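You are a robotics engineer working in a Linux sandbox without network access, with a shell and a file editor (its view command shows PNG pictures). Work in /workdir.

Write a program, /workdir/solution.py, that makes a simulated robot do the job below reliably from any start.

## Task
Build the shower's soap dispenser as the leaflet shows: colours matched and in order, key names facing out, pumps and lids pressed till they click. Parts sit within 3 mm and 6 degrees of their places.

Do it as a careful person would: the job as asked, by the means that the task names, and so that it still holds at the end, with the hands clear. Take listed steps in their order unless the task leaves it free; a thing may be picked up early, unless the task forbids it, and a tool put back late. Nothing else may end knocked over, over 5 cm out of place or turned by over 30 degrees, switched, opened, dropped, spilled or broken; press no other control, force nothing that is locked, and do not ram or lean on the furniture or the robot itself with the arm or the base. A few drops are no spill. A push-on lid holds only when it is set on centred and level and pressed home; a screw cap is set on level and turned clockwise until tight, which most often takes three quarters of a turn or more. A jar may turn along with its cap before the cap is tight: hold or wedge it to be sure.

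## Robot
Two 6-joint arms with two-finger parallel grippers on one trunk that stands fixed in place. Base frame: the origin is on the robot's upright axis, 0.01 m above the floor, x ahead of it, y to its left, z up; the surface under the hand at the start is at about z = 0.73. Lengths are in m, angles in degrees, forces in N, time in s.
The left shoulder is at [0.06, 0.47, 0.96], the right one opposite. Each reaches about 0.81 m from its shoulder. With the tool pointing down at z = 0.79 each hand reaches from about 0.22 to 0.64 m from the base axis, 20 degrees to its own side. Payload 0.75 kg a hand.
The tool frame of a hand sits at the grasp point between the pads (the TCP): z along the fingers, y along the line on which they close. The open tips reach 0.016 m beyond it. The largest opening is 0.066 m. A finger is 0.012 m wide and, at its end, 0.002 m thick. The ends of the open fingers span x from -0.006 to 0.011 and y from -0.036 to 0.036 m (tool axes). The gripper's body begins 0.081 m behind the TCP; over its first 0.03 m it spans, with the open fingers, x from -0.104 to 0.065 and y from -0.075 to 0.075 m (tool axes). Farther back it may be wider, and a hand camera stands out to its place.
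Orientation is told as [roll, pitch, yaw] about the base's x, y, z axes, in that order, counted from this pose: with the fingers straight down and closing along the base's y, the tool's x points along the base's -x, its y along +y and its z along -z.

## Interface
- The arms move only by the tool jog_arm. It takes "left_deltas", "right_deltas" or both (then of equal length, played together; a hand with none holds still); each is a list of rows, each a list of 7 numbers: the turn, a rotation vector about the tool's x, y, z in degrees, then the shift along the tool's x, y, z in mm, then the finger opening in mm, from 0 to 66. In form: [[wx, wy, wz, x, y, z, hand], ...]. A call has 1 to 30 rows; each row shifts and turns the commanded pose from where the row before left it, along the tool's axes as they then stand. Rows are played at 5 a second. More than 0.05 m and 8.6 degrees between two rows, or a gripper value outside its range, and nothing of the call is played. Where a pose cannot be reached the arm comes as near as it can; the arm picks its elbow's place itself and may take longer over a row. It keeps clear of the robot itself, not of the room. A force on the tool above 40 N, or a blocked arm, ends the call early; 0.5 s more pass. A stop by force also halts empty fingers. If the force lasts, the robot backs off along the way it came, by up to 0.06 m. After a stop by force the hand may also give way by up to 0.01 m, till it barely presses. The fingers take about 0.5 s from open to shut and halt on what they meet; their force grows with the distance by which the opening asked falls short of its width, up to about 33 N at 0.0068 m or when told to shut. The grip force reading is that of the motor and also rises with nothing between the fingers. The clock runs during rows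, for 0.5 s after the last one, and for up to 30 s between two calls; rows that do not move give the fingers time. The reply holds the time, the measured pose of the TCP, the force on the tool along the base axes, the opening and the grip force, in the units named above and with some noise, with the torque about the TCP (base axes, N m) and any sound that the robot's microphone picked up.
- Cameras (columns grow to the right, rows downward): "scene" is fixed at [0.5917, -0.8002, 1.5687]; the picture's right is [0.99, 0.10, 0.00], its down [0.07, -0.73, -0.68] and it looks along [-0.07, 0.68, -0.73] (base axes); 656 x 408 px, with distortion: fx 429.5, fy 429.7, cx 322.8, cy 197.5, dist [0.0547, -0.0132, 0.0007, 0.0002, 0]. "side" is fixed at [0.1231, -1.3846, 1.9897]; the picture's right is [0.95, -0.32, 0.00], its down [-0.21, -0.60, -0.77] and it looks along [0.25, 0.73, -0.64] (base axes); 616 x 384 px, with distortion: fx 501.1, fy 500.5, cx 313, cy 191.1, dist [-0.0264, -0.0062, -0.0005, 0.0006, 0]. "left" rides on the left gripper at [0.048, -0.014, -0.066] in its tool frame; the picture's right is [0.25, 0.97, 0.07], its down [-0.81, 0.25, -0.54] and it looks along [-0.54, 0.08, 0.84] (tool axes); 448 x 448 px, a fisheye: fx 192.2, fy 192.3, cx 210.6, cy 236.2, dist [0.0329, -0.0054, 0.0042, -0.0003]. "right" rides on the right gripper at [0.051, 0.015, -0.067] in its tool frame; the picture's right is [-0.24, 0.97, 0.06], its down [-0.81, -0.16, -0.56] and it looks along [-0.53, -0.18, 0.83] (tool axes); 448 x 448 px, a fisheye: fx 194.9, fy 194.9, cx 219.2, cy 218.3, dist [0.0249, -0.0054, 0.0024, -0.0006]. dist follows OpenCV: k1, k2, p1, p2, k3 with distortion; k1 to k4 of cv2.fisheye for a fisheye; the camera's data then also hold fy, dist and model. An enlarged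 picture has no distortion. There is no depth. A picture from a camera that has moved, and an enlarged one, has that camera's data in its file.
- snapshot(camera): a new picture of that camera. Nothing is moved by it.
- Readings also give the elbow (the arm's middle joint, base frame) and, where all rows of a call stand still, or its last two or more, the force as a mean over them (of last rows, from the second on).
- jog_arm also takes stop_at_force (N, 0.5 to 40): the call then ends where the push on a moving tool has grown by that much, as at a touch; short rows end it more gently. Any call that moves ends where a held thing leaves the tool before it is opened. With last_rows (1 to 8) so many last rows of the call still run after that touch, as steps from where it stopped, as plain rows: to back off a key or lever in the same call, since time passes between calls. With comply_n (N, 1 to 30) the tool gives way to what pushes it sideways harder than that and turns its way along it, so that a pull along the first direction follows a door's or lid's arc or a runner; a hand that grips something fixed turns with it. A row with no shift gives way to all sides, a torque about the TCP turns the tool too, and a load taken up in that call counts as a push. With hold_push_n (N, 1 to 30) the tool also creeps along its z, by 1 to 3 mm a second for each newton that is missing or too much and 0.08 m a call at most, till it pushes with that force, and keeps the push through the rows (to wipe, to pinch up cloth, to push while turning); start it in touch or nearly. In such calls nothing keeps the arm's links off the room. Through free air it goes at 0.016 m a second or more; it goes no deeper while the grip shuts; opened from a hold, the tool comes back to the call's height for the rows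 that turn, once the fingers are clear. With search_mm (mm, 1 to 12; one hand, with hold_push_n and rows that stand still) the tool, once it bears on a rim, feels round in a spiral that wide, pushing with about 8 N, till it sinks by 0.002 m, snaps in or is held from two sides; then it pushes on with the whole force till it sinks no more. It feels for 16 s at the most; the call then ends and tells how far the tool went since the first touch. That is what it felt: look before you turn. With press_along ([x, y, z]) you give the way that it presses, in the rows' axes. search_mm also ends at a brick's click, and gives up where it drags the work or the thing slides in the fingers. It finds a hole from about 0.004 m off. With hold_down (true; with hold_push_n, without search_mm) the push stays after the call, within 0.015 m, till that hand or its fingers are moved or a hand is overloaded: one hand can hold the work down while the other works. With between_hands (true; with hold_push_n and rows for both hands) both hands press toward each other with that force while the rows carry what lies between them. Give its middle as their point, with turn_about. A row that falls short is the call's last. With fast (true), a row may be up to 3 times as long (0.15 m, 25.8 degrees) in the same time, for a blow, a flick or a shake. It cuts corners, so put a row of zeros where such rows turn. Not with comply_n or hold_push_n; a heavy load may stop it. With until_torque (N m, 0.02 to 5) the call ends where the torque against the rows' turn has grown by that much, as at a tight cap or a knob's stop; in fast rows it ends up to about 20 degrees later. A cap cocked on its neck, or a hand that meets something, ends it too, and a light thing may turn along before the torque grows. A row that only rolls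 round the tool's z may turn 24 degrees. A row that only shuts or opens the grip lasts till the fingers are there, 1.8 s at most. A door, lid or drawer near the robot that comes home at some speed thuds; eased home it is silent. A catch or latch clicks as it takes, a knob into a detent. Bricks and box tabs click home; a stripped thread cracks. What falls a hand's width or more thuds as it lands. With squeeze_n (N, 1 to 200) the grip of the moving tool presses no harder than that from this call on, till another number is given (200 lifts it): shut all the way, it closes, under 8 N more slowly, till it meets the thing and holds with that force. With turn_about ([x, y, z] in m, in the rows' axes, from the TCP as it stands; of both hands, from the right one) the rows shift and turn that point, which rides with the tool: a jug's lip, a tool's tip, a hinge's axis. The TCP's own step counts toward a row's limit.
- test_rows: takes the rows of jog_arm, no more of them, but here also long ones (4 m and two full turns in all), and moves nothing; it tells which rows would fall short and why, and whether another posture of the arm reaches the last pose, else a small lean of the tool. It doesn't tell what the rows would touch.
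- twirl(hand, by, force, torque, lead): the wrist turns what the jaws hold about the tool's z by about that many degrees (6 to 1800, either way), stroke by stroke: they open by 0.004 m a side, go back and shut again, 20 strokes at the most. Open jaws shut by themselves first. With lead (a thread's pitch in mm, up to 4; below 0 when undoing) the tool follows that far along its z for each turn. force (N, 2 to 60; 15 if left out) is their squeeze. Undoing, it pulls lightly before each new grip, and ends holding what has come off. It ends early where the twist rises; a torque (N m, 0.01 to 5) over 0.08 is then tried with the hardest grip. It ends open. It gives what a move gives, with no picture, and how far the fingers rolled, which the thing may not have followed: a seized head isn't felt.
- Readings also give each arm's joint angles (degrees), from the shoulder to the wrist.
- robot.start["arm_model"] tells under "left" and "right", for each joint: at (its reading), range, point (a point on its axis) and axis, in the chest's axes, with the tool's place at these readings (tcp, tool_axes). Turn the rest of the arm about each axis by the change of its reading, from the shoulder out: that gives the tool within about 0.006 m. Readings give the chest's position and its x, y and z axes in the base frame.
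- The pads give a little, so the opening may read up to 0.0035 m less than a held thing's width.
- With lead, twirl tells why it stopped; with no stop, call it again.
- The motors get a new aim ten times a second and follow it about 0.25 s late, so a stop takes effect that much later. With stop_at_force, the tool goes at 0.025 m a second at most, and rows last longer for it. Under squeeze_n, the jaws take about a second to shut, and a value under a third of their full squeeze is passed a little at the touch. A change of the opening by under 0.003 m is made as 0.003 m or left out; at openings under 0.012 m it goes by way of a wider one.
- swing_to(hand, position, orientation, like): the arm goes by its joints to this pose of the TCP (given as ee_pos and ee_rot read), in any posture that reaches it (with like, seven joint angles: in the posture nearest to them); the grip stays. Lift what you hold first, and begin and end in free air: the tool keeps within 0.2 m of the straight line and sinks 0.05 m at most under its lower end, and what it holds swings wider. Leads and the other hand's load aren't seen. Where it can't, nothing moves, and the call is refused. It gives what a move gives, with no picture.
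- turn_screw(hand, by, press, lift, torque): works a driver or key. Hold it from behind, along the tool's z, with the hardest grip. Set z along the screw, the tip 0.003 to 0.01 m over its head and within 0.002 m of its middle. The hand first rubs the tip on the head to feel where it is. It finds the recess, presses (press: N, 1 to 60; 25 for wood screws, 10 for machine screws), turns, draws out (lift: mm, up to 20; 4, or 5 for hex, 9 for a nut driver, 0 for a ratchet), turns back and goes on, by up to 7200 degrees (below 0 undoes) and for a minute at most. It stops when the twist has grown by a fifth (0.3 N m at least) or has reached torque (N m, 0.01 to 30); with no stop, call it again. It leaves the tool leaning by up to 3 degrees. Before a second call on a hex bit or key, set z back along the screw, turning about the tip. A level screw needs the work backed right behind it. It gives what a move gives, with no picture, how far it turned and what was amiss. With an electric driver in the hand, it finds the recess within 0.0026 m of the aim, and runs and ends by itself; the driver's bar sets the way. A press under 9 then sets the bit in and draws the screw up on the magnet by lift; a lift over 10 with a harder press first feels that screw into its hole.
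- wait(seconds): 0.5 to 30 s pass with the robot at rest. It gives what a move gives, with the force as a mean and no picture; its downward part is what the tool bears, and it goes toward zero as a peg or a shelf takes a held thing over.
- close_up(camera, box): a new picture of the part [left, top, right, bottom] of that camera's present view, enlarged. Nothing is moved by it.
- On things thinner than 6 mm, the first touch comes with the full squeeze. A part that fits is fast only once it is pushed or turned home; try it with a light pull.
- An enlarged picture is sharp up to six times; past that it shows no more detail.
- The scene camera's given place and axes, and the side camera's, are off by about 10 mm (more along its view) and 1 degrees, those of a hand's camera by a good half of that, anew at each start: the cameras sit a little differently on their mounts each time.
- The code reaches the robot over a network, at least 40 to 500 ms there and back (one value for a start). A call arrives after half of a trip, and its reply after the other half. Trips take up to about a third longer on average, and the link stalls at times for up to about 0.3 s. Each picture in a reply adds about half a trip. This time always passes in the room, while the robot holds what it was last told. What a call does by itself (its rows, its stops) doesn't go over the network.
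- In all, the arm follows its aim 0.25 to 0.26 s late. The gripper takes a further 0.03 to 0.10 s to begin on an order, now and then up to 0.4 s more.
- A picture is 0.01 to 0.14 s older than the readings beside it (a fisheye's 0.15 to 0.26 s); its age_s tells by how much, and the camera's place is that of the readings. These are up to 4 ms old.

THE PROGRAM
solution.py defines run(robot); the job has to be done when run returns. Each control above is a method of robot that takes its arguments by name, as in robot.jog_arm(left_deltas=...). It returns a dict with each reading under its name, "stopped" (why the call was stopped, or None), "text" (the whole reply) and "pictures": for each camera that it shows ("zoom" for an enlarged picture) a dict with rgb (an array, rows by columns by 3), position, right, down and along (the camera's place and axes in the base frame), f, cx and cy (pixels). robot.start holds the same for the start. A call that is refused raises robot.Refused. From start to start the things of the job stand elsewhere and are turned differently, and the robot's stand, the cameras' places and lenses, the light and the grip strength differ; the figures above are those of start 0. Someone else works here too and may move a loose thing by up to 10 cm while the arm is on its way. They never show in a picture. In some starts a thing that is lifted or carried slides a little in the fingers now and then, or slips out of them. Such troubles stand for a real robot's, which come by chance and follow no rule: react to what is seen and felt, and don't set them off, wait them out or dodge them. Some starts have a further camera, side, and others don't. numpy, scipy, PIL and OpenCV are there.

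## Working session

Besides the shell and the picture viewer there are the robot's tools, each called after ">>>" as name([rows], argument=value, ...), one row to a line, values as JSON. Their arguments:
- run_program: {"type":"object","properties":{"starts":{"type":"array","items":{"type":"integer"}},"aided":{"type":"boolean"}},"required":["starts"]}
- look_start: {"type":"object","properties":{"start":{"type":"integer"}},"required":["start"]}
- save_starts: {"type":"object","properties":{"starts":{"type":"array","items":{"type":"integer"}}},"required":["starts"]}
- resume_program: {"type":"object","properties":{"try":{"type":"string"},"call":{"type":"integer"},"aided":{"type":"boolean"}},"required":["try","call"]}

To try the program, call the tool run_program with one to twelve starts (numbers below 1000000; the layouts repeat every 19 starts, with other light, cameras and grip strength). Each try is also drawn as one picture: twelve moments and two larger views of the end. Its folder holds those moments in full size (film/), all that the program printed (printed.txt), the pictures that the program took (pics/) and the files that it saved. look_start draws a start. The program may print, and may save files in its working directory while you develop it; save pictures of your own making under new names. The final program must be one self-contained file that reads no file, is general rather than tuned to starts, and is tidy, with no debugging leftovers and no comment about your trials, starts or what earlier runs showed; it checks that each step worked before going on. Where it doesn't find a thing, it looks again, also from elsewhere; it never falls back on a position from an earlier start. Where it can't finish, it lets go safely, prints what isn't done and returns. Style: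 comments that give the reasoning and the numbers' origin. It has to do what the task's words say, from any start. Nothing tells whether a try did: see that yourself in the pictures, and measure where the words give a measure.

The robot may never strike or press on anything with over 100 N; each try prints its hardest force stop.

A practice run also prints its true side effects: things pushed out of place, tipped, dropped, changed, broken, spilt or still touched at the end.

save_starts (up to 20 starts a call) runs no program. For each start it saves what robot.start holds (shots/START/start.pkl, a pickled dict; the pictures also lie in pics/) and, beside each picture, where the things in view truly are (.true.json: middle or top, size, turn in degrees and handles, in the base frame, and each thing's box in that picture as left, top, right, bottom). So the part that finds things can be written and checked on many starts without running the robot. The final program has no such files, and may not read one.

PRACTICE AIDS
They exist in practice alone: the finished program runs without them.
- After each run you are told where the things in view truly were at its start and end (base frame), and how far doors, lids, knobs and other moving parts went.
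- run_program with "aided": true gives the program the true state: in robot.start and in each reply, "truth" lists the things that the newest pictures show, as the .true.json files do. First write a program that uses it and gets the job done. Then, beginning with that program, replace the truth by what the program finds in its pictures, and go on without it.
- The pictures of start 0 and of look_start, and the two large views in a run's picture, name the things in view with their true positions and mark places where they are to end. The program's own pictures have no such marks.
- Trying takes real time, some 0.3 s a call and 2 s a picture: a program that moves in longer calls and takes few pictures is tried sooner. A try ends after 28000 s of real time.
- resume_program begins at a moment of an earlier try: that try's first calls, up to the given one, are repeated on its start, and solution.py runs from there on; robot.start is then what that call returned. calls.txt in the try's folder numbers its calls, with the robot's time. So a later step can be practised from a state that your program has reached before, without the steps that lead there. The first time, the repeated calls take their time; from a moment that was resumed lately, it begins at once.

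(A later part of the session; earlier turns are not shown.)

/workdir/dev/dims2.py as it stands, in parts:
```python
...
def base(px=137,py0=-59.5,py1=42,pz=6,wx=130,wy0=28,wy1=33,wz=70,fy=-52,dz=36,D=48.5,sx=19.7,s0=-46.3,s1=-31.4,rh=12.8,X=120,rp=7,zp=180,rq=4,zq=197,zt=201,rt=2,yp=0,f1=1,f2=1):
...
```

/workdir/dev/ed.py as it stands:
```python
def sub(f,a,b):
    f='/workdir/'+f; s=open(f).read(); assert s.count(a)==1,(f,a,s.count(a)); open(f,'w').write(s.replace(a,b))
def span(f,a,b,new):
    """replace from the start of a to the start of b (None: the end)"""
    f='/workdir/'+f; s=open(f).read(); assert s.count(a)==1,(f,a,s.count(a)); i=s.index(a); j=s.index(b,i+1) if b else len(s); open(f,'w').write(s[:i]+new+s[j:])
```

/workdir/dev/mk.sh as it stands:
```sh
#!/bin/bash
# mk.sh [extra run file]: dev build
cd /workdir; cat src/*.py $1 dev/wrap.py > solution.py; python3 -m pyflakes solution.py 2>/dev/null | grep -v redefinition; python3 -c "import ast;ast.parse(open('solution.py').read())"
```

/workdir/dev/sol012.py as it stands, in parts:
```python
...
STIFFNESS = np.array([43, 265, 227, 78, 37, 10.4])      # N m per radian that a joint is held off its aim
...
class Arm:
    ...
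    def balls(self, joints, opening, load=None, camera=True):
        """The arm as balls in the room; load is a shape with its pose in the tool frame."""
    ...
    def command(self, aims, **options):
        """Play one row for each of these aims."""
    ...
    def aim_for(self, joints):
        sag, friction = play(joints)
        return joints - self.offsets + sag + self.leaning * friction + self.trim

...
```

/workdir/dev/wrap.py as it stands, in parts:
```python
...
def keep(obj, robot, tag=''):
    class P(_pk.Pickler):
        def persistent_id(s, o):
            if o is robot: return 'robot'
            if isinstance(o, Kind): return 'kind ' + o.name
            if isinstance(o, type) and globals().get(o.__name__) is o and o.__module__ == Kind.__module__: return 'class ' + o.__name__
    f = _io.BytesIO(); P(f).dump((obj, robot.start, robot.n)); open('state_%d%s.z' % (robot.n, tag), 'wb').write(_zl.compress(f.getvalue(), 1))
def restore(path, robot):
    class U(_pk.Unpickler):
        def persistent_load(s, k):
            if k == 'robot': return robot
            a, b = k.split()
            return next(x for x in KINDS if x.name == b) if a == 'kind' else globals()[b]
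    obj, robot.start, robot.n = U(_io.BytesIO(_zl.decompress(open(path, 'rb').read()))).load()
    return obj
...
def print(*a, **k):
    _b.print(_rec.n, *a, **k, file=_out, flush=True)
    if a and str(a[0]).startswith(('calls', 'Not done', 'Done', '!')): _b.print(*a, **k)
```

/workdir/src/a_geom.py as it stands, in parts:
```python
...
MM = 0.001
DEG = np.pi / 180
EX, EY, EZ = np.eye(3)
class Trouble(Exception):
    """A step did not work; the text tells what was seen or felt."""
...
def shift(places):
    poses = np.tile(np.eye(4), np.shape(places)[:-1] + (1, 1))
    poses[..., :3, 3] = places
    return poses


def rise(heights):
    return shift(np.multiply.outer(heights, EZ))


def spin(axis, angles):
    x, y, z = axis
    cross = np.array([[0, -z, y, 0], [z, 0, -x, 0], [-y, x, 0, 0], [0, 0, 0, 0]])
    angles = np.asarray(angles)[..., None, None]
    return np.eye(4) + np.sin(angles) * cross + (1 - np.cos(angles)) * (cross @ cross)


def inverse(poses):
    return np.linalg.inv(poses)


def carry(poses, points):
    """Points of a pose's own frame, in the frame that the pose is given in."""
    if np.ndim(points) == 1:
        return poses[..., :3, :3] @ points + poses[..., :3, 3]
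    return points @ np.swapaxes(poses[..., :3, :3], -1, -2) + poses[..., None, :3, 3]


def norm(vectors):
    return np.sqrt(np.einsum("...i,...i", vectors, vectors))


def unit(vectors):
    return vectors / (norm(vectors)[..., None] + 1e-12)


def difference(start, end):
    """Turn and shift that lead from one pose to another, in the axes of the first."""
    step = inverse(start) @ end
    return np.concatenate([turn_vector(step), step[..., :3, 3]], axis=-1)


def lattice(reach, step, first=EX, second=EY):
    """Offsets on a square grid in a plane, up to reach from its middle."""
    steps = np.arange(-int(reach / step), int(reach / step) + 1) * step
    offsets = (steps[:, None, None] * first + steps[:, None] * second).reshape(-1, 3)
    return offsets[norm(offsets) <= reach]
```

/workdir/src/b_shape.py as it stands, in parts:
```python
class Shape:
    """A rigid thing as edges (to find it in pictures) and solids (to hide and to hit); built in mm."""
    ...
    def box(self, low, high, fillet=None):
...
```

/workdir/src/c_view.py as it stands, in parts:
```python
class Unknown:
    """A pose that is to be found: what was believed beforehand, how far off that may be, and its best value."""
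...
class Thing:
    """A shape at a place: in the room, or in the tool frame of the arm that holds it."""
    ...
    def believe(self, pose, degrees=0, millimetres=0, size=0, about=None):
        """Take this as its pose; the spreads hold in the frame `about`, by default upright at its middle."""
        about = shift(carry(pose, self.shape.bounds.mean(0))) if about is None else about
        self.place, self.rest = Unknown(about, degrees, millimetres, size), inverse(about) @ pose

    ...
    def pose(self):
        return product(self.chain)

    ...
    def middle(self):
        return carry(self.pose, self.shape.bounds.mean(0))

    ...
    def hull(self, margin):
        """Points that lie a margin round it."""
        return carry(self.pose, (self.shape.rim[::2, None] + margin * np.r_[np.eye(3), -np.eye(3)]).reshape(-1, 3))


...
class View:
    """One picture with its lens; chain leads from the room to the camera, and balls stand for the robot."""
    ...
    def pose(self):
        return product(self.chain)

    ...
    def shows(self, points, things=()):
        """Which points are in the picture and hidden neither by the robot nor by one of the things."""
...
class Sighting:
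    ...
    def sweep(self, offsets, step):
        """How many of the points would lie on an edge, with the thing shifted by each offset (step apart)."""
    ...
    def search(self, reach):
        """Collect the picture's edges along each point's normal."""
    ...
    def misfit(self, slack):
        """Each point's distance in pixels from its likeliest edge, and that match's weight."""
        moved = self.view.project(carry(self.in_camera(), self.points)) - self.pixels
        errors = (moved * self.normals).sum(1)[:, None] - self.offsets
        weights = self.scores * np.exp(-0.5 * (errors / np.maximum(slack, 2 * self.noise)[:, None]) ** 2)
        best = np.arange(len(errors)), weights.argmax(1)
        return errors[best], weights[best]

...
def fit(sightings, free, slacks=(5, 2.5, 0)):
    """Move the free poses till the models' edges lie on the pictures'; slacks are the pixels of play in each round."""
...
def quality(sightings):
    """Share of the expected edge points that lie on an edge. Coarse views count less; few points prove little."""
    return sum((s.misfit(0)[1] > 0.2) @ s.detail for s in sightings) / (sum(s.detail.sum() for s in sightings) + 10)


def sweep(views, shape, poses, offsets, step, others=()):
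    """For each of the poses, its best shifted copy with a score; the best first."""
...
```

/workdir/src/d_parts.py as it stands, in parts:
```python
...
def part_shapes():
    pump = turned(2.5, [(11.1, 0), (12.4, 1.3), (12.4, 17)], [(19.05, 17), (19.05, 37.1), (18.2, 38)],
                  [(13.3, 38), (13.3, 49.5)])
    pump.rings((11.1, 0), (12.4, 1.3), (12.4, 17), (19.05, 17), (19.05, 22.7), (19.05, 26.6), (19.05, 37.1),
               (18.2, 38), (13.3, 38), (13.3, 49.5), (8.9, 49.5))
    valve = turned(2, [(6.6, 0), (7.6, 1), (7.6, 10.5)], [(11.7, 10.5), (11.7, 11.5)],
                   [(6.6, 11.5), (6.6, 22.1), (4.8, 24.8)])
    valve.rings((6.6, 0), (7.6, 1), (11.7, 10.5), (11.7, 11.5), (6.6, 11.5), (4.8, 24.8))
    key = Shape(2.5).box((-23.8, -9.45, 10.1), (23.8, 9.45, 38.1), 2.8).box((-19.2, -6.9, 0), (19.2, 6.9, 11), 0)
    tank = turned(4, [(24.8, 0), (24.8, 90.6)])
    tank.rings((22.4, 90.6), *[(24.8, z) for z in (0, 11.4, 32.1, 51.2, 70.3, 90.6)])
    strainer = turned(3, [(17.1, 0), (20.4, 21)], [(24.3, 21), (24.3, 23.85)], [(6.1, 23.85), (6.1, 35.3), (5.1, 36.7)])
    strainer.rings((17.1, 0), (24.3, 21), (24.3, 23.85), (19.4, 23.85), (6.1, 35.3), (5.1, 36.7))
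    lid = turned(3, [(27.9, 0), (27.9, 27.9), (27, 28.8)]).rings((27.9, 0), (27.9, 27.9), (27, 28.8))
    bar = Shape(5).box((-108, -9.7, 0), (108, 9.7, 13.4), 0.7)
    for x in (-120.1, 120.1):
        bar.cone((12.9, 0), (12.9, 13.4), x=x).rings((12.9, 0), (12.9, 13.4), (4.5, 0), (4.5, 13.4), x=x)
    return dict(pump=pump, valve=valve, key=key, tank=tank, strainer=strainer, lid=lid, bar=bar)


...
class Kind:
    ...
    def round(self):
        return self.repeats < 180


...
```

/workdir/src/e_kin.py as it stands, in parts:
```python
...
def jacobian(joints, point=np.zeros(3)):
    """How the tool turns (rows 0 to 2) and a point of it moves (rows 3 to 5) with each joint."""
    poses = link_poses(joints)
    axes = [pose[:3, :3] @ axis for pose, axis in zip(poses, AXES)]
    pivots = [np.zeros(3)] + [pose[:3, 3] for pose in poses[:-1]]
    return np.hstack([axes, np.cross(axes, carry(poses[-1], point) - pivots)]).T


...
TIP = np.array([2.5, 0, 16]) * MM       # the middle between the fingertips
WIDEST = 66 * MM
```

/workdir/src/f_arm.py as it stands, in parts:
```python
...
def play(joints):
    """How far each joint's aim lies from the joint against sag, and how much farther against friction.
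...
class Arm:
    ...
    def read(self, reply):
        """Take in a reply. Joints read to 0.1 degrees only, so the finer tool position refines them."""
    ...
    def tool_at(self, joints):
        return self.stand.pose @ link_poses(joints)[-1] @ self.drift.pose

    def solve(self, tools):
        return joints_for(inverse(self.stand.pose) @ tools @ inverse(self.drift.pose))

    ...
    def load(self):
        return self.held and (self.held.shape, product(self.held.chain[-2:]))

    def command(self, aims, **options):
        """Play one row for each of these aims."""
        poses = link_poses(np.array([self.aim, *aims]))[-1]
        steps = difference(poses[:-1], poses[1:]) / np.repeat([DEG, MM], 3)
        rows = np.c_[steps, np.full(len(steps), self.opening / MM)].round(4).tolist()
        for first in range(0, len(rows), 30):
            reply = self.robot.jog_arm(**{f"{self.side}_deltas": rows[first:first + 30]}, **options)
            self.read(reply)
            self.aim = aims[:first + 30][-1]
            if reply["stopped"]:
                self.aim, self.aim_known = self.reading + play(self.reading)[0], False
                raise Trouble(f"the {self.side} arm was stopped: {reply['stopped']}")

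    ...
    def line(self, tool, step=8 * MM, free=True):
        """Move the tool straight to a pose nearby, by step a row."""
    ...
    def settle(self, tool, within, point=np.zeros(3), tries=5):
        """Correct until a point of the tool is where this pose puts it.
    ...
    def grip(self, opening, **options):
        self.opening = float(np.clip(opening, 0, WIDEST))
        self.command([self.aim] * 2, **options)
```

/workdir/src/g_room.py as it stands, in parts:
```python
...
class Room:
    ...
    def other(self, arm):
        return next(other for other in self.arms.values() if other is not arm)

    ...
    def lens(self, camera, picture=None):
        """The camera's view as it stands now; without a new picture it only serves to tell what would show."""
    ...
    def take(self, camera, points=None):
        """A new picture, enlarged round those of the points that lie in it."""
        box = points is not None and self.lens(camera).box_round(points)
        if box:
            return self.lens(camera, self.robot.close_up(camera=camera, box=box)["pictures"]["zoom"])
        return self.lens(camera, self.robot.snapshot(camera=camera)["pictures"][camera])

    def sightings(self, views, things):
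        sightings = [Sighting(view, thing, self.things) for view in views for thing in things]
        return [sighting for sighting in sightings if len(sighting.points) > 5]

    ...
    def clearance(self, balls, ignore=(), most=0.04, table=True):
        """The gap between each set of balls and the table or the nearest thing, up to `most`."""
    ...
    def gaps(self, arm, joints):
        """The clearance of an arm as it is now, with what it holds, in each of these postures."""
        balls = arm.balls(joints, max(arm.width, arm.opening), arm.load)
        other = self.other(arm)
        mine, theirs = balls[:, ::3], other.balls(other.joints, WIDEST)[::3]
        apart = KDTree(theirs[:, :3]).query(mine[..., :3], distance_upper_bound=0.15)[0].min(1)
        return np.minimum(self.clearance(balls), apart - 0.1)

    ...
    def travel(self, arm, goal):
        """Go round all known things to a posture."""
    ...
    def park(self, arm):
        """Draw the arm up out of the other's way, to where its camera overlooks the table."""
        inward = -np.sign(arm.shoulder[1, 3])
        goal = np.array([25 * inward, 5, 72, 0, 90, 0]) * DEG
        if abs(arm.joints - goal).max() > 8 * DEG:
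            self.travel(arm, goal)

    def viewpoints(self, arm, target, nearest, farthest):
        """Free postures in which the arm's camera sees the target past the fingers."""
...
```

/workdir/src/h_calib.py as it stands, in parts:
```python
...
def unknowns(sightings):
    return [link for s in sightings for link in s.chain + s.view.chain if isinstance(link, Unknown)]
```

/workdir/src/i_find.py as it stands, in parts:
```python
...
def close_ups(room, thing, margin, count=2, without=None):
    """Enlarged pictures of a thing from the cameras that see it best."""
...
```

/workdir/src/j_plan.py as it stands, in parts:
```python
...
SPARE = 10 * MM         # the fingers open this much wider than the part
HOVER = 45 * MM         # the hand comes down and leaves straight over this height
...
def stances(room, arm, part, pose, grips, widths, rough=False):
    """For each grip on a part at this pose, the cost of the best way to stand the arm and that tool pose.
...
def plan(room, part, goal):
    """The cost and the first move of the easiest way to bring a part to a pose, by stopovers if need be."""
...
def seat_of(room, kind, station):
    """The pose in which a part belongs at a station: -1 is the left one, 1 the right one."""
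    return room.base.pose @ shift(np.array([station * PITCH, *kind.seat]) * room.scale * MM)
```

View /workdir/pics/a1.png

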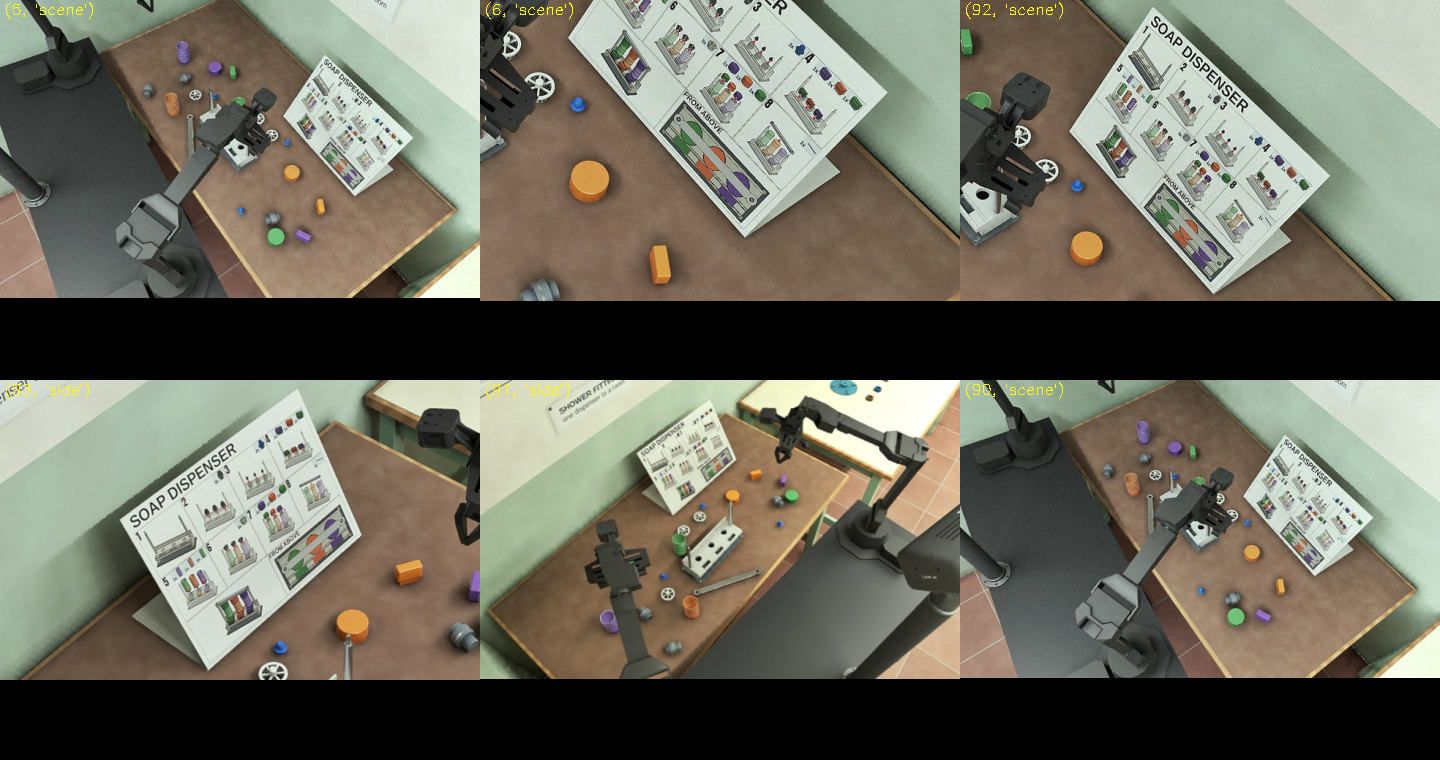

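```bash
cd /workdir && cat > /tmp/e.py <<'EOF'
exec(open('dev/ed.py').read())
sub('src/f_arm.py','''            if reply["stopped"]:
                self.aim, self.aim_known = self.reading + play(self.reading)[0], False
                raise Trouble(f"the {self.side} arm was stopped: {reply['stopped']}")''','''            if reply["stopped"] or "out of reach" in self.text:
                self.aim, self.aim_known = self.reading + play(self.reading)[0], False
                raise Trouble(f"the {self.side} arm was stopped: {reply['stopped'] or 'out of reach'}")''')
sub('src/g_room.py','''        return np.minimum(self.clearance(balls), apart - 0.1)''','''        from_own_stand = norm((arm.tool_at(joints) - arm.shoulder)[:, :2, 3])
        return np.min([self.clearance(balls), apart - 0.1, from_own_stand - 0.15], axis=0)''')
EOF
python3 /tmp/e.py
cat > dev/x3.py <<'EOF'
def show(name,views,ss):
    ims=[]
    for v in views:
        im=v.rgb.copy()
        for s in ss:
            if s.view is v:
                s.search(4); e,w=s.misfit(0)
                for p,k in zip(s.pixels,w): cv2.circle(im,tuple(int(x) for x in np.round(p*16)),16,(0,255,0) if k>.2 else (255,0,0),-1,cv2.LINE_AA,4)
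        ims.append(cv2.resize(im,(int(im.shape[1]*448/im.shape[0]),448)))
    cv2.imwrite('d%03d_%s.png'%(_rec.n,name),np.hstack(ims)[...,::-1])
def fmt(d): return (d[:6]/np.repeat([DEG,MM],3)).round(1)
def pick(room,part,move):
    arm=move.arm; room.park(room.other(arm))
    arm.opening=min(move.width+SPARE,WIDEST)
    tool=stances(room,arm,part,part.pose,move.grasp[None],np.array([move.width]))[1][0]; rel=inverse(part.pose)@tool
    room.travel(arm,arm.solve(rise(HOVER)@tool))
    views=[room.take(arm.side,part.hull(.012))]
    old=part.pose
    part.believe(sweep(views,part.shape,[part.pose],lattice(.012,.001),.001,[t for t in room.things if t is not part])[0][1],(.5,.5,0 if part.kind.round and abs(part.pose[2,2])>.99 else 5),4)
    ss=room.sightings(views,[part]); fit(ss,[part.place],(12,6,3,0)); show('hover',views,ss)
    print('!',part,'moved',fmt(difference(old,part.pose)),'q',round(quality(ss),2),'tool z',tool[:3,2].round(2))
    tool=part.pose@rel
    arm.settle(rise(HOVER)@tool,1*MM); arm.line(rise(.003)@tool); print('! down miss',fmt(difference(rise(.003)@tool,arm.tool))); arm.settle(tool,1*MM)
    print('! at',fmt(difference(tool,arm.tool)))
    arm.grip(0); print('! width',arm.width,move.width,fmt(difference(tool,arm.tool)))
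    held=inverse(arm.tool)@part.pose; part.holder=arm; arm.held=part
    part.believe(held,(2,5,2),(2,2,2),about=shift(TIP))
    arm.line(rise(HOVER)@tool)
    views=[room.take(arm.side,part.hull(.008))]+close_ups(room,part,.015,1,arm.side)
    ss=room.sightings(views,[part]); fit(ss,[part.place,arm.drift],(16,8,4,0)); show('held',views,ss)
    print('! in hand',fmt(part.place.offset),[round(quality([s]),2) for s in ss],'vs nominal',fmt(difference(rel,inverse(arm.load[1]))))
def put_back(room,part,arm,goal):
    tool=goal@inverse(arm.load[1]); arm.line(rise(.002)@tool); arm.line(rise(-.002)@tool,free=False); pose=part.pose
    arm.grip(arm.width+SPARE); part.holder=arm.held=None; part.believe(pose); arm.line(rise(HOVER)@tool)
def run(robot):
    room=restore('/workdir/runs/015_start0/state_127.z',robot)
    room.fence=Thing(Shape().box((-800,-900,0),(-680,600,900)).box((-900,480,0),(900,600,900)),room.base.pose)
    for name,xy in (('valve',(.509,-.376)),('key',(.525,-.251)),('pump',(.457,.234)),('strainer',(.518,.301)),('tank',(.339,.461)),('lid',(.34,.127))):
        part=min((p for p in room.parts if p.kind.name==name),key=lambda p:norm(p.middle[:2]-xy))
        move=plan(room,part,seat_of(room,part.kind,0))[1]
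        pick(room,part,move); put_back(room,part,move.arm,rise(-HOVER)@part.pose)
EOF
dev/mk.sh dev/x3.py; ls runs/015_start0; tail -3 runs/015_start0/calls.txt | cut -c1-200
```

```text
calls.txt
film
film.png
log.pkl
out.txt
pics
printed.txt
solution.py
state_127.z
125 256.5 s close_up
126 256.9 s close_up
127 257.1 s close_up
```

>>> resume_program(try="015_start0", call=127, aided=true)

```text
start 0: the program ran to its end; ended at 440 s after 107 calls; force stops 0; side effects: the hand isn't clear of station lid1; picture: runs/016_start0/film.png
truly, at the start (base frame, m): check valve middle [0.509, -0.376, 0.743], turned 137.0 degrees; green push key middle [0.731, -0.217, 0.749], turned -32.0 degrees; green soap tank middle [0.68, 0.129, 0.775], turned 11.0 degrees; filling strainer middle [0.661, -0.06, 0.749], turned -77.0 degrees; check valve middle [0.478, 0.133, 0.743], turned 5.0 degrees; orange push key middle [0.571, -0.405, 0.749], turned -166.0 degrees; orange soap tank middle [0.339, 0.461, 0.775], turned -77.0 degrees; filling strainer middle [0.518, 0.301, 0.749], turned 22.0 degrees; check valve middle [0.742, -0.31, 0.743], turned 40.0 degrees; purple push key middle [0.525, -0.251, 0.749], turned 19.0 degrees; purple soap tank middle [0.556, 0.178, 0.775], turned 2.0 degrees; filling strainer middle [0.748, -0.423, 0.749], turned -36.0 degrees; lock bar middle [0.452, -0.091, 0.737], turned -72.0 degrees; soap pump middle [0.457, 0.234, 0.749], turned -122.0 degrees; green tank lid middle [0.34, 0.127, 0.745], turned -88.0 degrees; soap pump middle [0.667, -0.138, 0.749], turned 157.0 degrees
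truly, at the end (base frame, m): check valve middle [0.509, -0.375, 0.743], turned 137.0 degrees; green push key middle [0.731, -0.217, 0.749], turned -32.0 degrees; green soap tank middle [0.68, 0.129, 0.775], turned 11.0 degrees; filling strainer middle [0.661, -0.06, 0.749], turned -77.0 degrees; check valve middle [0.478, 0.133, 0.743], turned 5.0 degrees; orange push key middle [0.571, -0.405, 0.749], turned -166.0 degrees; orange soap tank middle [0.342, 0.459, 0.775], turned -77.0 degrees; filling strainer middle [0.522, 0.297, 0.749], turned 22.0 degrees; check valve middle [0.742, -0.31, 0.743], turned 40.0 degrees; purple push key middle [0.525, -0.252, 0.749], turned 20.0 degrees; purple soap tank middle [0.556, 0.178, 0.775], turned 2.0 degrees; filling strainer middle [0.748, -0.423, 0.749], turned -36.0 degrees; lock bar middle [0.452, -0.091, 0.737], turned -72.0 degrees; soap pump middle [0.455, 0.235, 0.749], turned 148.0 degrees; green tank lid middle [0.34, 0.128, 0.745], turned -89.0 degrees; soap pump middle [0.667, -0.138, 0.749], turned 157.0 degrees
! blue valve moved [-0.2  0.1 -0.  -0.1  0.1  0.4] q 0.76 tool z [ 0.25  0.44 -0.87]
! down miss [ 0.2 -0.3  0.2 -0.7 -1.5 -0.7]
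! at [ 0.2  0.4  0.2 -0.2 -0.6 -0.1]
! width 0.0112 0.013126091064728559 [ 0.1  0.1 -0.1 -1.3 -0.2  0.3]
! in hand [-4.1  2.6  2.5 -2.2 -1.5  3.7] [np.float64(0.6), np.float64(0.49)] vs nominal [ 4.1 -2.5 -2.5  1.9  2.7 -3.3]
! purple key moved [ 0.4  0.   0.1 -0.6  0.1  1.4] q 0.86 tool z [-0.11  0.33 -0.94]
! down miss [ 0.1 -0.2 -0.3 -0.9 -1.2  0.6]
! at [-0.  -0.1  0.3 -0.5 -0.7  0. ]
! width 0.0462 0.04733347990008178 [-0.  -0.2  0.5 -0.7 -0.5  0.5]
! in hand [-0.3  0.6  0.5 -1.5 -0.8  1.9] [np.float64(0.82), np.float64(0.82)] vs nominal [ 0.3 -0.8  0.   1.   0.4 -1.5]
! grey pump moved [ 0.2 -0.1  0.  -0.7  1.1 -0.4] q 0.9 tool z [-0.34 -0.55 -0.76]
! down miss [-0.1  0.1 -0.5 -1.4  1.4  2.4]
! at [-0.2 -0.1  0.1 -0.5  0.7 -0.2]
! width 0.0364 0.037886671936830166 [-0.3 -0.   0.2 -0.5  0.1 -0.2]
! in hand [ 0.  -0.3  0.1 -0.6  0.1 -0.2] [np.float64(0.89), np.float64(0.88)] vs nominal [-0.3  0.3  0.1 -0.1 -0.   0. ]
! grey strainer moved [ 0.1  0.3 -0.  -0.5 -0.8  2.8] q 0.87 tool z [ 0.48  0.17 -0.86]
! down miss [-0.2  0.   0.  -0.  -0.6  1.7]
! at [-0.4  0.1 -0.2 -0.2  0.5 -0.7]
! width 0.0105 0.012131690226491547 [-0.5  0.2 -0.2  0.3  0.8 -0.7]
! in hand [-0.1  0.4  0.1  0.9  0.8 -0.2] [np.float64(0.85), np.float64(0.8)] vs nominal [-0.4 -0.2 -0.3 -0.4  0.1 -0.5]
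! orange tank moved [ 0.3  0.   0.   0.7 -1.2  3.1] q 0.9 tool z [ 0.17  0.47 -0.87]
! down miss [-0.1  0.1  0.   0.1  2.   1.1]
! at [ 0.1 -0.1  0.2 -0.  -0.9 -0.1]
! width 0.0476 0.049322281576555806 [ 0.  -0.1  0.3  0.5 -3.  -0.2]
! in hand [-0.3  0.4 -0.3  0.3 -2.9 -0.6] [np.float64(0.92), np.float64(0.85)] vs nominal [ 0.3 -0.5  0.6  0.3  0.   0.4]
! green lid moved [-0.1  0.4  0.  -0.2 -0.1  1.9] q 0.93 tool z [ 0.26  0.43 -0.86]
! down miss [-0.  -0.  -0.2 -1.8 -0.  -1.4]
! at [-0.1  0.   0.3 -0.2  0.1  0.1]
! width 0.0537 0.05548756677362527 [ 0.2  0.1  0.2 -0.8 -0.9  0. ]
! in hand [-0.6 -0.2 -0.9 -1.1 -0.8 -0.3] [np.float64(0.85), np.float64(0.82)] vs nominal [0.8 0.3 1.  0.2 0.1 0.4]
calls 234 wall 117 in calls 114 cpu 3 clock 440 MB 184
```

```bash
cd /workdir && cat > dev/v5.py <<'EOF'
# v5.py run out [width] patterns... : pack debug pictures
import sys,glob,cv2,numpy as np
d,out,h=sys.argv[1:4]; h=int(h); fs=sorted({f for p in sys.argv[4:] for f in glob.glob(f'/workdir/runs/{d}/d*{p}*.png')})
rows=[[]]; W=1800
for f in fs:
    im=cv2.imread(f); im=cv2.resize(im,(im.shape[1]*h//im.shape[0],h),interpolation=cv2.INTER_AREA)[:,:W].copy(); cv2.putText(im,f.split('/')[-1][1:-4],(3,14),0,.5,(0,255,255),1)
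    if sum(i.shape[1] for i in rows[-1])+im.shape[1]>W: rows.append([])
    rows[-1].append(im)
rows=[np.hstack(r) for r in rows if r]; W=max(r.shape[1] for r in rows)
cv2.imwrite(f'/workdir/pics/{out}.png',np.vstack([np.pad(r,((0,0),(0,W-r.shape[1]),(0,0))) for r in rows])); print(len(fs),len(rows))
EOF
python3 dev/v5.py 016_start0 a2 340 held
```

```text
6 3
```

View /workdir/pics/a2.png

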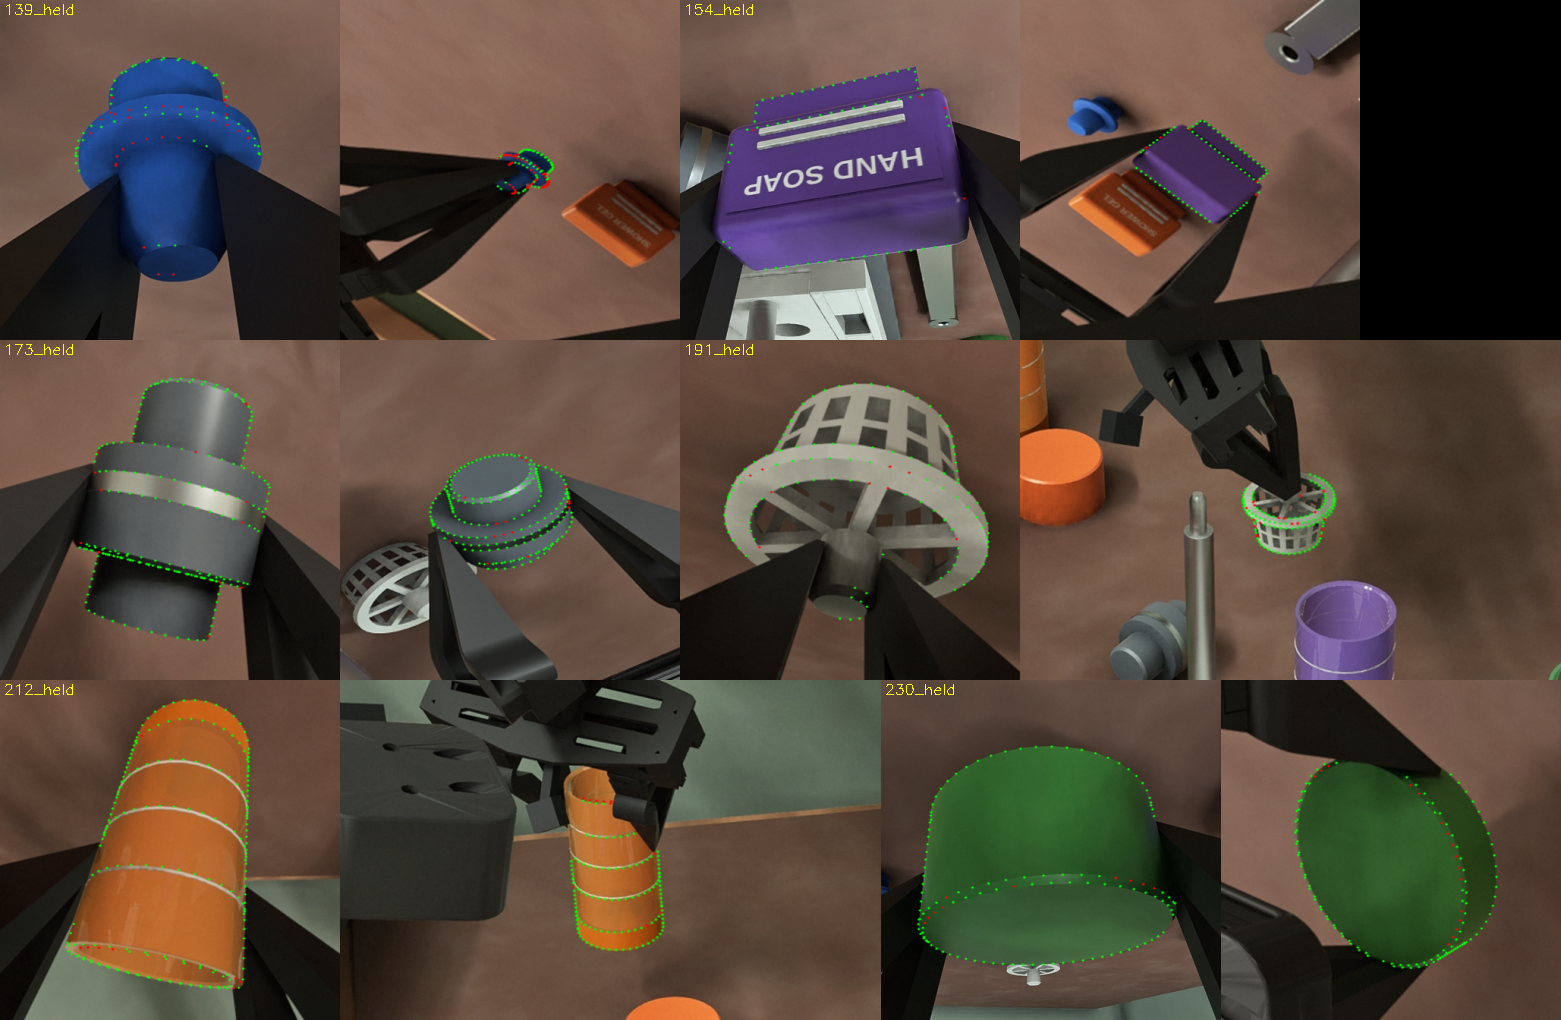

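```bash
cd /workdir && python3 - <<'EOF'
s=open('dev/x3.py').read(); s=s[:s.index('def run(')].replace("print('! down","print('down").replace("print('! at","print('at")
s+='''
def watch(room,arm,part,goal):
    other=room.other(arm); target=carry(goal,part.kind.entry*MM*EZ)
    postures=room.viewpoints(other,target,.2,.38)
    if not len(postures): print('! no watcher'); return
    eyes=(other.tool_at(postures)@other.mount.pose)[:,:3,3]
    ghost=Thing(part.shape,rise((part.kind.entry+3)*MM)@goal); tool=ghost.pose@inverse(arm.load[1]); balls=arm.balls(arm.solve(tool),arm.width)
    pts=ghost.hull(0)[::18]; pts=pts[pts[:,2]<target[2]+.02]
    own=unit((tool@arm.mount.pose)[:3,3]-target); merit=[]
    for p,e in zip(postures,eyes):
        v=View(room.robot.start['pictures'][other.side],other.side,[other.tool_at(p)@other.mount.pose],balls)
        ray=unit(e-target)
        merit.append(v.shows(pts,[t for t in room.things if t is not part]).mean()*norm(np.cross(ray,own))*norm(ray[:2])/norm(e-target)**.5-.05*norm(p-other.joints))
    room.travel(other,postures[np.argmax(merit)]); print('watcher',len(postures),max(merit))
def look(room,arm,part,goal,name):
    pts=np.vstack([part.hull(.012),Thing(part.shape,goal).hull(.025)])
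    views=[room.take(c,pts) for c in (arm.side,room.other(arm).side)]
    fixed=[room.base]+[p for p in room.parts if p.seated]
    for a in room.arms.values():
        a.drift=Unknown(a.drift.pose,.15,.7)
    for v in views: v.chain=room.lens(v.camera).chain
    ss=room.sightings(views,fixed+[part]); fit(ss,unknowns(ss),(10,5,2.5,0)); show(name,views,ss)
    e=difference(goal,part.pose); up=(inverse(goal)@part.pose)[:3,2]
    print('!',name,part,'tilt',(up[:2]/DEG).round(1),'yaw',round(e[2]/DEG,1),'pos',(e[3:]/MM).round(1),'hand',fmt(part.place.offset),'drift',fmt(arm.drift.offset),[(round(float(quality([s])),2)) for s in ss if s.shape is part.shape],round(quality(ss),2))
def target(arm,part,goal,h):
    now=inverse(goal)@part.pose; yaw=np.arctan2(now[1,0]-now[0,1],now[0,0]+now[1,1]); step=part.kind.repeats*DEG
    yaw=yaw if part.kind.round else round(yaw/step)*step
    return goal@rise(h*MM)@spin(EZ,yaw)@inverse(arm.load[1])
def sounds(arm): return [l for l in arm.text.split('\\n') if l and not l.startswith(('left','right','chest','clock'))]
def press(arm,point,forces):
    aim0=arm.aim; z0=arm.tool
    for f in forces:
        d=jacobian(arm.joints,point)[3:].T@(-f*EZ)/STIFFNESS
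        arm.command(list(np.linspace(arm.aim,aim0+d,4)[1:])+[aim0+d]*2)
        print('! press',f,arm.force,((carry(arm.tool,point)-carry(z0,point))/MM).round(1),fmt(difference(z0,arm.tool))[:3],arm.width,sounds(arm))
        if 'click' in arm.text: break
    arm.command(list(np.linspace(arm.aim,arm.aim_for(arm.joints),6)[1:]))
def place(room,part,move,forces=()):
    arm,goal=move.arm,move.goal
    c,tool=stances(room,arm,part,goal,inverse(arm.load[1])[None],np.array([move.width])); tool=tool[0]
    room.travel(arm,arm.solve(rise(HOVER)@tool)); watch(room,arm,part,goal)
    look(room,arm,part,goal,'hover')
    tip=arm.load[1][:3,3]
    t=target(arm,part,goal,part.kind.clear+4); arm.line(t); arm.settle(t,.5*MM,tip); look(room,arm,part,goal,'entry')
    t=target(arm,part,goal,part.kind.entry+2); arm.line(t); arm.settle(t,.4*MM,tip)
    for h in (part.kind.entry-4,0):
        t=target(arm,part,goal,h); arm.line(t,2*MM,free=False); print('! down',h,fmt(difference(goal,part.pose)),arm.force,sounds(arm))
    look(room,arm,part,goal,'in')
    if forces: press(arm,tip,forces); look(room,arm,part,goal,'pressed')
    pose=part.pose; arm.grip(arm.width+SPARE); part.holder=arm.held=None; part.believe(pose,(1,1,1-part.kind.round),1.5); arm.line(rise(HOVER)@arm.tool)
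    look(room,arm,part,goal,'free'); part.believe(part.pose); part.seated=True
def run(robot):
    room=restore('/workdir/runs/015_start0/state_127.z',robot)
    room.fence=Thing(Shape().box((-800,-900,0),(-680,600,900)).box((-900,480,0),(900,600,900)),room.base.pose)
    for name,xy,st,f in (('pump',(.457,.234),0,(4,8,12,16,20,25,30)),('valve',(.509,-.376),0,(3,6)),('key',(.525,-.251),1,(3,6))):
        part=min((p for p in room.parts if p.kind.name==name),key=lambda p:norm(p.middle[:2]-xy))
        move=plan(room,part,seat_of(room,part.kind,st))[1]
        pick(room,part,move); place(room,part,move,f); keep(room,robot)
'''
open('dev/x4.py','w').write(s)
EOF
dev/mk.sh dev/x4.py
```

```text
(no output)
```

>>> resume_program(try="015_start0", call=127, aided=true)

```text
start 0: the program ran to its end; ended at 495 s after 141 calls; force stops 0; side effects: none; picture: runs/017_start0/film.png
truly, at the start (base frame, m): check valve middle [0.509, -0.376, 0.743], turned 137.0 degrees; green push key middle [0.731, -0.217, 0.749], turned -32.0 degrees; green soap tank middle [0.68, 0.129, 0.775], turned 11.0 degrees; filling strainer middle [0.661, -0.06, 0.749], turned -77.0 degrees; check valve middle [0.478, 0.133, 0.743], turned 5.0 degrees; orange push key middle [0.571, -0.405, 0.749], turned -166.0 degrees; orange soap tank middle [0.339, 0.461, 0.775], turned -77.0 degrees; filling strainer middle [0.518, 0.301, 0.749], turned 22.0 degrees; check valve middle [0.742, -0.31, 0.743], turned 40.0 degrees; purple push key middle [0.525, -0.251, 0.749], turned 19.0 degrees; purple soap tank middle [0.556, 0.178, 0.775], turned 2.0 degrees; filling strainer middle [0.748, -0.423, 0.749], turned -36.0 degrees; lock bar middle [0.452, -0.091, 0.737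], turned -72.0 degrees; soap pump middle [0.457, 0.234, 0.749], turned -122.0 degrees; green tank lid middle [0.34, 0.127, 0.745], turned -88.0 degrees; soap pump middle [0.667, -0.138, 0.749], turned 157.0 degrees
truly, at the end (base frame, m): check valve middle [0.52, -0.007, 0.82], turned -152.0 degrees; green push key middle [0.731, -0.217, 0.749], turned -32.0 degrees; green soap tank middle [0.68, 0.129, 0.775], turned 11.0 degrees; filling strainer middle [0.661, -0.06, 0.749], turned -77.0 degrees; check valve middle [0.478, 0.133, 0.743], turned 5.0 degrees; orange push key middle [0.571, -0.405, 0.749], turned -166.0 degrees; orange soap tank middle [0.339, 0.461, 0.775], turned -77.0 degrees; filling strainer middle [0.518, 0.301, 0.749], turned 22.0 degrees; check valve middle [0.742, -0.31, 0.743], turned 40.0 degrees; purple push key middle [0.419, -0.12, 0.74], turned -69.0 degrees; purple soap tank middle [0.556, 0.178, 0.775], turned 2.0 degrees; filling strainer middle [0.748, -0.423, 0.749], turned -36.0 degrees; lock bar middle [0.451, -0.091, 0.737], turned -72.0 degrees; soap pump middle [0.522, -0.006, 0.787], turned 165.0 degrees; green tank lid middle [0.34, 0.127, 0.745], turned -88.0 degrees; soap pump middle [0.667, -0.138, 0.749], turned 157.0 degrees
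float64(0.34), np.float64(0.22)] vs nominal [ 0.7  2.9 -0.1  0.8 -0.1 -1.1]
! hover blue valve tilt [-0.3 -3.8] yaw 159.2 pos [ 3.7  2.5 49.8] hand [ 1.8 -5.  -0.9  0.2 -0.  -0.2] drift [ 0. -0.  0.  0.  0.  0.] [0.69, 0.03] 0.52
! entry blue valve tilt [2.5 0.2] yaw 159.5 pos [ 0.4 -5.7 20.1] hand [ 0.  -6.6  0.   1.   0.2 -1.7] drift [-0. -0.  0.  0.  0. -0.] [0.47, 0.27] 0.48
! down 6.5 [  1.9  -1.3 159.7  -2.1   3.9  16.8] [-2.3 -2.  17.4] []
! down 0 [  2.5  -2.3 159.5  -3.5   7.   16.3] [-2.7 -2.7 16.6] []
! in blue valve tilt [-3.   3.8] yaw 159.6 pos [-2.8  6.8 14.3] hand [ 0.8  0.7 -0.5  0.8  0.  -1.2] drift [-0. -0.  0.  0.  0. -0.] [0.62, 0.15] 0.49
! press 3 [-4.6 -4.7 18.4] [ 0.  -0.4 -0.2] [0.1 0.2 0.1] 0.0109 []
! press 6 [-1.5 -0.9 21.8] [ 0.2 -0.3 -0.3] [0.1 0.  0.1] 0.0109 []
! pressed blue valve tilt [-1.9  0.8] yaw 159.6 pos [-5.4 12.9  8.9] hand [ 1.3 -2.1 -0.7  0.  -0.1  0.3] drift [-0. -0.  0. -0.  0.  0.] [0.69, 0.13] 0.5
! free blue valve tilt [-2.5  0.7] yaw 159.6 pos [-5.5 12.9  8.6] hand [-0.6 -0.3  0.  -0.2  0.3 -0.2] drift [ 0. -0.  0.  0.  0.  0.] [0.04, 0.15] 0.38
! purple key moved [ 0.2 -0.3 -0.1  4.1 -4.7  1.1] q 0.87 tool z [-0.11  0.33 -0.94]
! width 0.0462 0.04733347990008178 [ 0.2  0.1  0.1  0.2  1.1 -0.1]
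! in hand [ 0.1  3.2 -0.1 -1.5  0.9  2.9] [np.float64(0.69), np.float64(0.0)] vs nominal [ 0.  -3.1  0.2  2.8  0.1 -3. ]
! hover purple key tilt [ 2.8 -2.4] yaw 2.0 pos [ 0.9 -0.7 51.9] hand [-2.3 -1.4 -1.1 -0.   0.1 -0.9] drift [-0.   0.  -0.  -0.1  0.   0. ] [0.77, 0.07] 0.38
! entry purple key tilt [ 0.9 10.8] yaw 1.5 pos [-4.2 -5.5 19.2] hand [-3.3 10.2 -2.  -0.1  0.2 -0.9] drift [-0.  0. -0. -0.  0.  0.] [0.67, 0.03] 0.38
! down 6 [ 0.6  0.5 -0.7  0.2  3.6 17.2] [ -9.5 -13.7  21.4] []
! down 0 [ 0.9  0.6 -0.8  0.3  4.  17.2] [ -8.6 -10.9  26.8] []
! in purple key tilt [ -3.2 -14. ] yaw -4.2 pos [-1.   9.6 12.7] hand [ 0.6 -3.7  0.1 -0.3  0.4  0. ] drift [ 0.   0.  -0.  -0.1  0.   0. ] [0.79, 0.14] 0.39
! press 3 [ -5.8 -10.8  27.4] [ 0.6 -0.2 -0.2] [-0.  -0.2 -0.4] 0.0462 []
! press 6 [-5.2 -7.4 29.7] [ 0.8 -0.2 -0.3] [-0.1 -0.3 -0.4] 0.0462 []
! pressed purple key tilt [ -3.6 -15.2] yaw -5.2 pos [-1.1 10.4 12.4] hand [ 0.8 -5.   0.9 -0.3  0.5 -0.1] drift [ 0.   0.  -0.  -0.1  0.   0. ] [0.74, 0.22] 0.34
! free purple key tilt [ -3.2 -15. ] yaw -4.3 pos [-0.8 10.6 15.3] hand [ 0.1  0.3  0.9  0.3 -0.4  2.9] drift [ 0.  0.  0. -0.  0.  0.] [0.52, 0.19] 0.34
calls 268 wall 197 in calls 188 cpu 10 clock 495 MB 175
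```

```bash
cd /workdir && head -24 runs/017_start0/out.txt | cut -c1-220; python3 dev/v5.py 017_start0 a2 300 1[3-7]?_
```

```text
127 plan grey pump 4.2 moves 1 left grip 31 [0.4 1.9]
129 ! grey pump moved [ 0.1 -0.   0.  -0.7  0.6 -0.4] q 0.9 tool z [-0.34 -0.55 -0.76]
132 down miss [ 0.2 -0.4  0.   0.3  0.  -0.7]
137 at [-0.2 -0.1  0.3 -0.2  0.1  0. ]
138 ! width 0.0364 0.037886671936830166 [-0.2 -0.1  0.3 -0.3  0.1  0.1]
141 ! in hand [-0.  -0.2  0.1 -0.   0.1 -0.5] [np.float64(0.89), np.float64(0.88)] vs nominal [-0.2  0.1  0.2 -0.4  0.   0.6]
145 watcher 53 1.6027846835046815
147 ! hover grey pump tilt [-0.  -0.2] yaw 149.8 pos [-0.6 -0.9 43.9] hand [-0.4 -0.7  0.3 -1.4  0.  -0.4] drift [ 0.  0.  0. -0.  0.  0.] [0.82, 0.85] 0.91
155 ! entry grey pump tilt [-0.1  0.2] yaw 149.6 pos [ 0.7 -0.8 21. ] hand [-0.4 -0.8  0.5 -1.4  0.  -0.4] drift [ 0.  0.  0. -0.  0.  0.] [0.83, 0.88] 0.91
162 ! down 13 [  0.1  -0.3 149.1  -0.4  -0.8  12.7] [-0.6  0.2  2.7] []
163 ! down 0 [ -0.1  -0.4 149.1   0.4  -0.    1.7] [-7.4  9.2  5.4] []
165 ! in grey pump tilt [-0.1 -0.5] yaw 149.3 pos [0.3 0.2 1.9] hand [-0.4 -0.8  0.4 -1.4  0.  -0.4] drift [ 0.  0.  0. -0.  0.  0.] [0.8, 0.86] 0.89
166 ! press 4 [-7.   8.3  9.4] [ 0.3  0.  -0.2] [-0.  -0.1  0.1] 0.0364 []
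167 ! press 8 [-7.5  7.9 12.6] [ 0.4 -0.  -0.3] [-0.2 -0.2 -0.2] 0.0364 []
168 ! press 12 [-7.7  7.5 17.8] [ 0.5  0.  -0.3] [-0.2 -0.3  0.2] 0.0364 []
169 ! press 16 [-6.7  4.9 19.4] [ 0.5 -0.1 -0.5] [-0.1 -0.3  0.1] 0.0364 []
170 ! press 20 [-6.3  5.  23.1] [-0.   0.4 -1.3] [-0.3 -0.1 -0.1] 0.0364 ['heard: snap']
171 ! press 25 [-4.   4.5 27.9] [ 0.2  0.4 -1.4] [-0.3 -0.2 -0.1] 0.0364 []
172 ! press 30 [-5.1  5.  29.2] [ 0.1  0.4 -1.2] [-0.3 -0.2 -0.1] 0.0364 []
175 ! pressed grey pump tilt [-0.3 -0.3] yaw 149.7 pos [ 0.3 -0.   0.6] hand [-0.4 -0.8  0.4 -1.5  0.  -0.4] drift [ 0.  0.  0. -0. -0.  0.] [0.87, 0.84] 0.91
179 ! free grey pump tilt [0.  0.1] yaw 149.7 pos [ 0.  -0.3  0.5] hand [ 0.2  0.5  0.  -0.1  0.1 -0.1] drift [ 0.  0.  0. -0.  0. -0.] [0.86, 0.86] 0.91
179 plan blue valve 3.4 moves 1 right grip 33 [0.6 0.8]
184 ! blue valve moved [ 0.1  0.2 -0.  -2.6  5.9 -2.1] q 0.79 tool z [ 0.38 -0.32 -0.87]
186 down miss [-0.  -0.  -0.1 -0.4  1.   0.2]
6 2
```

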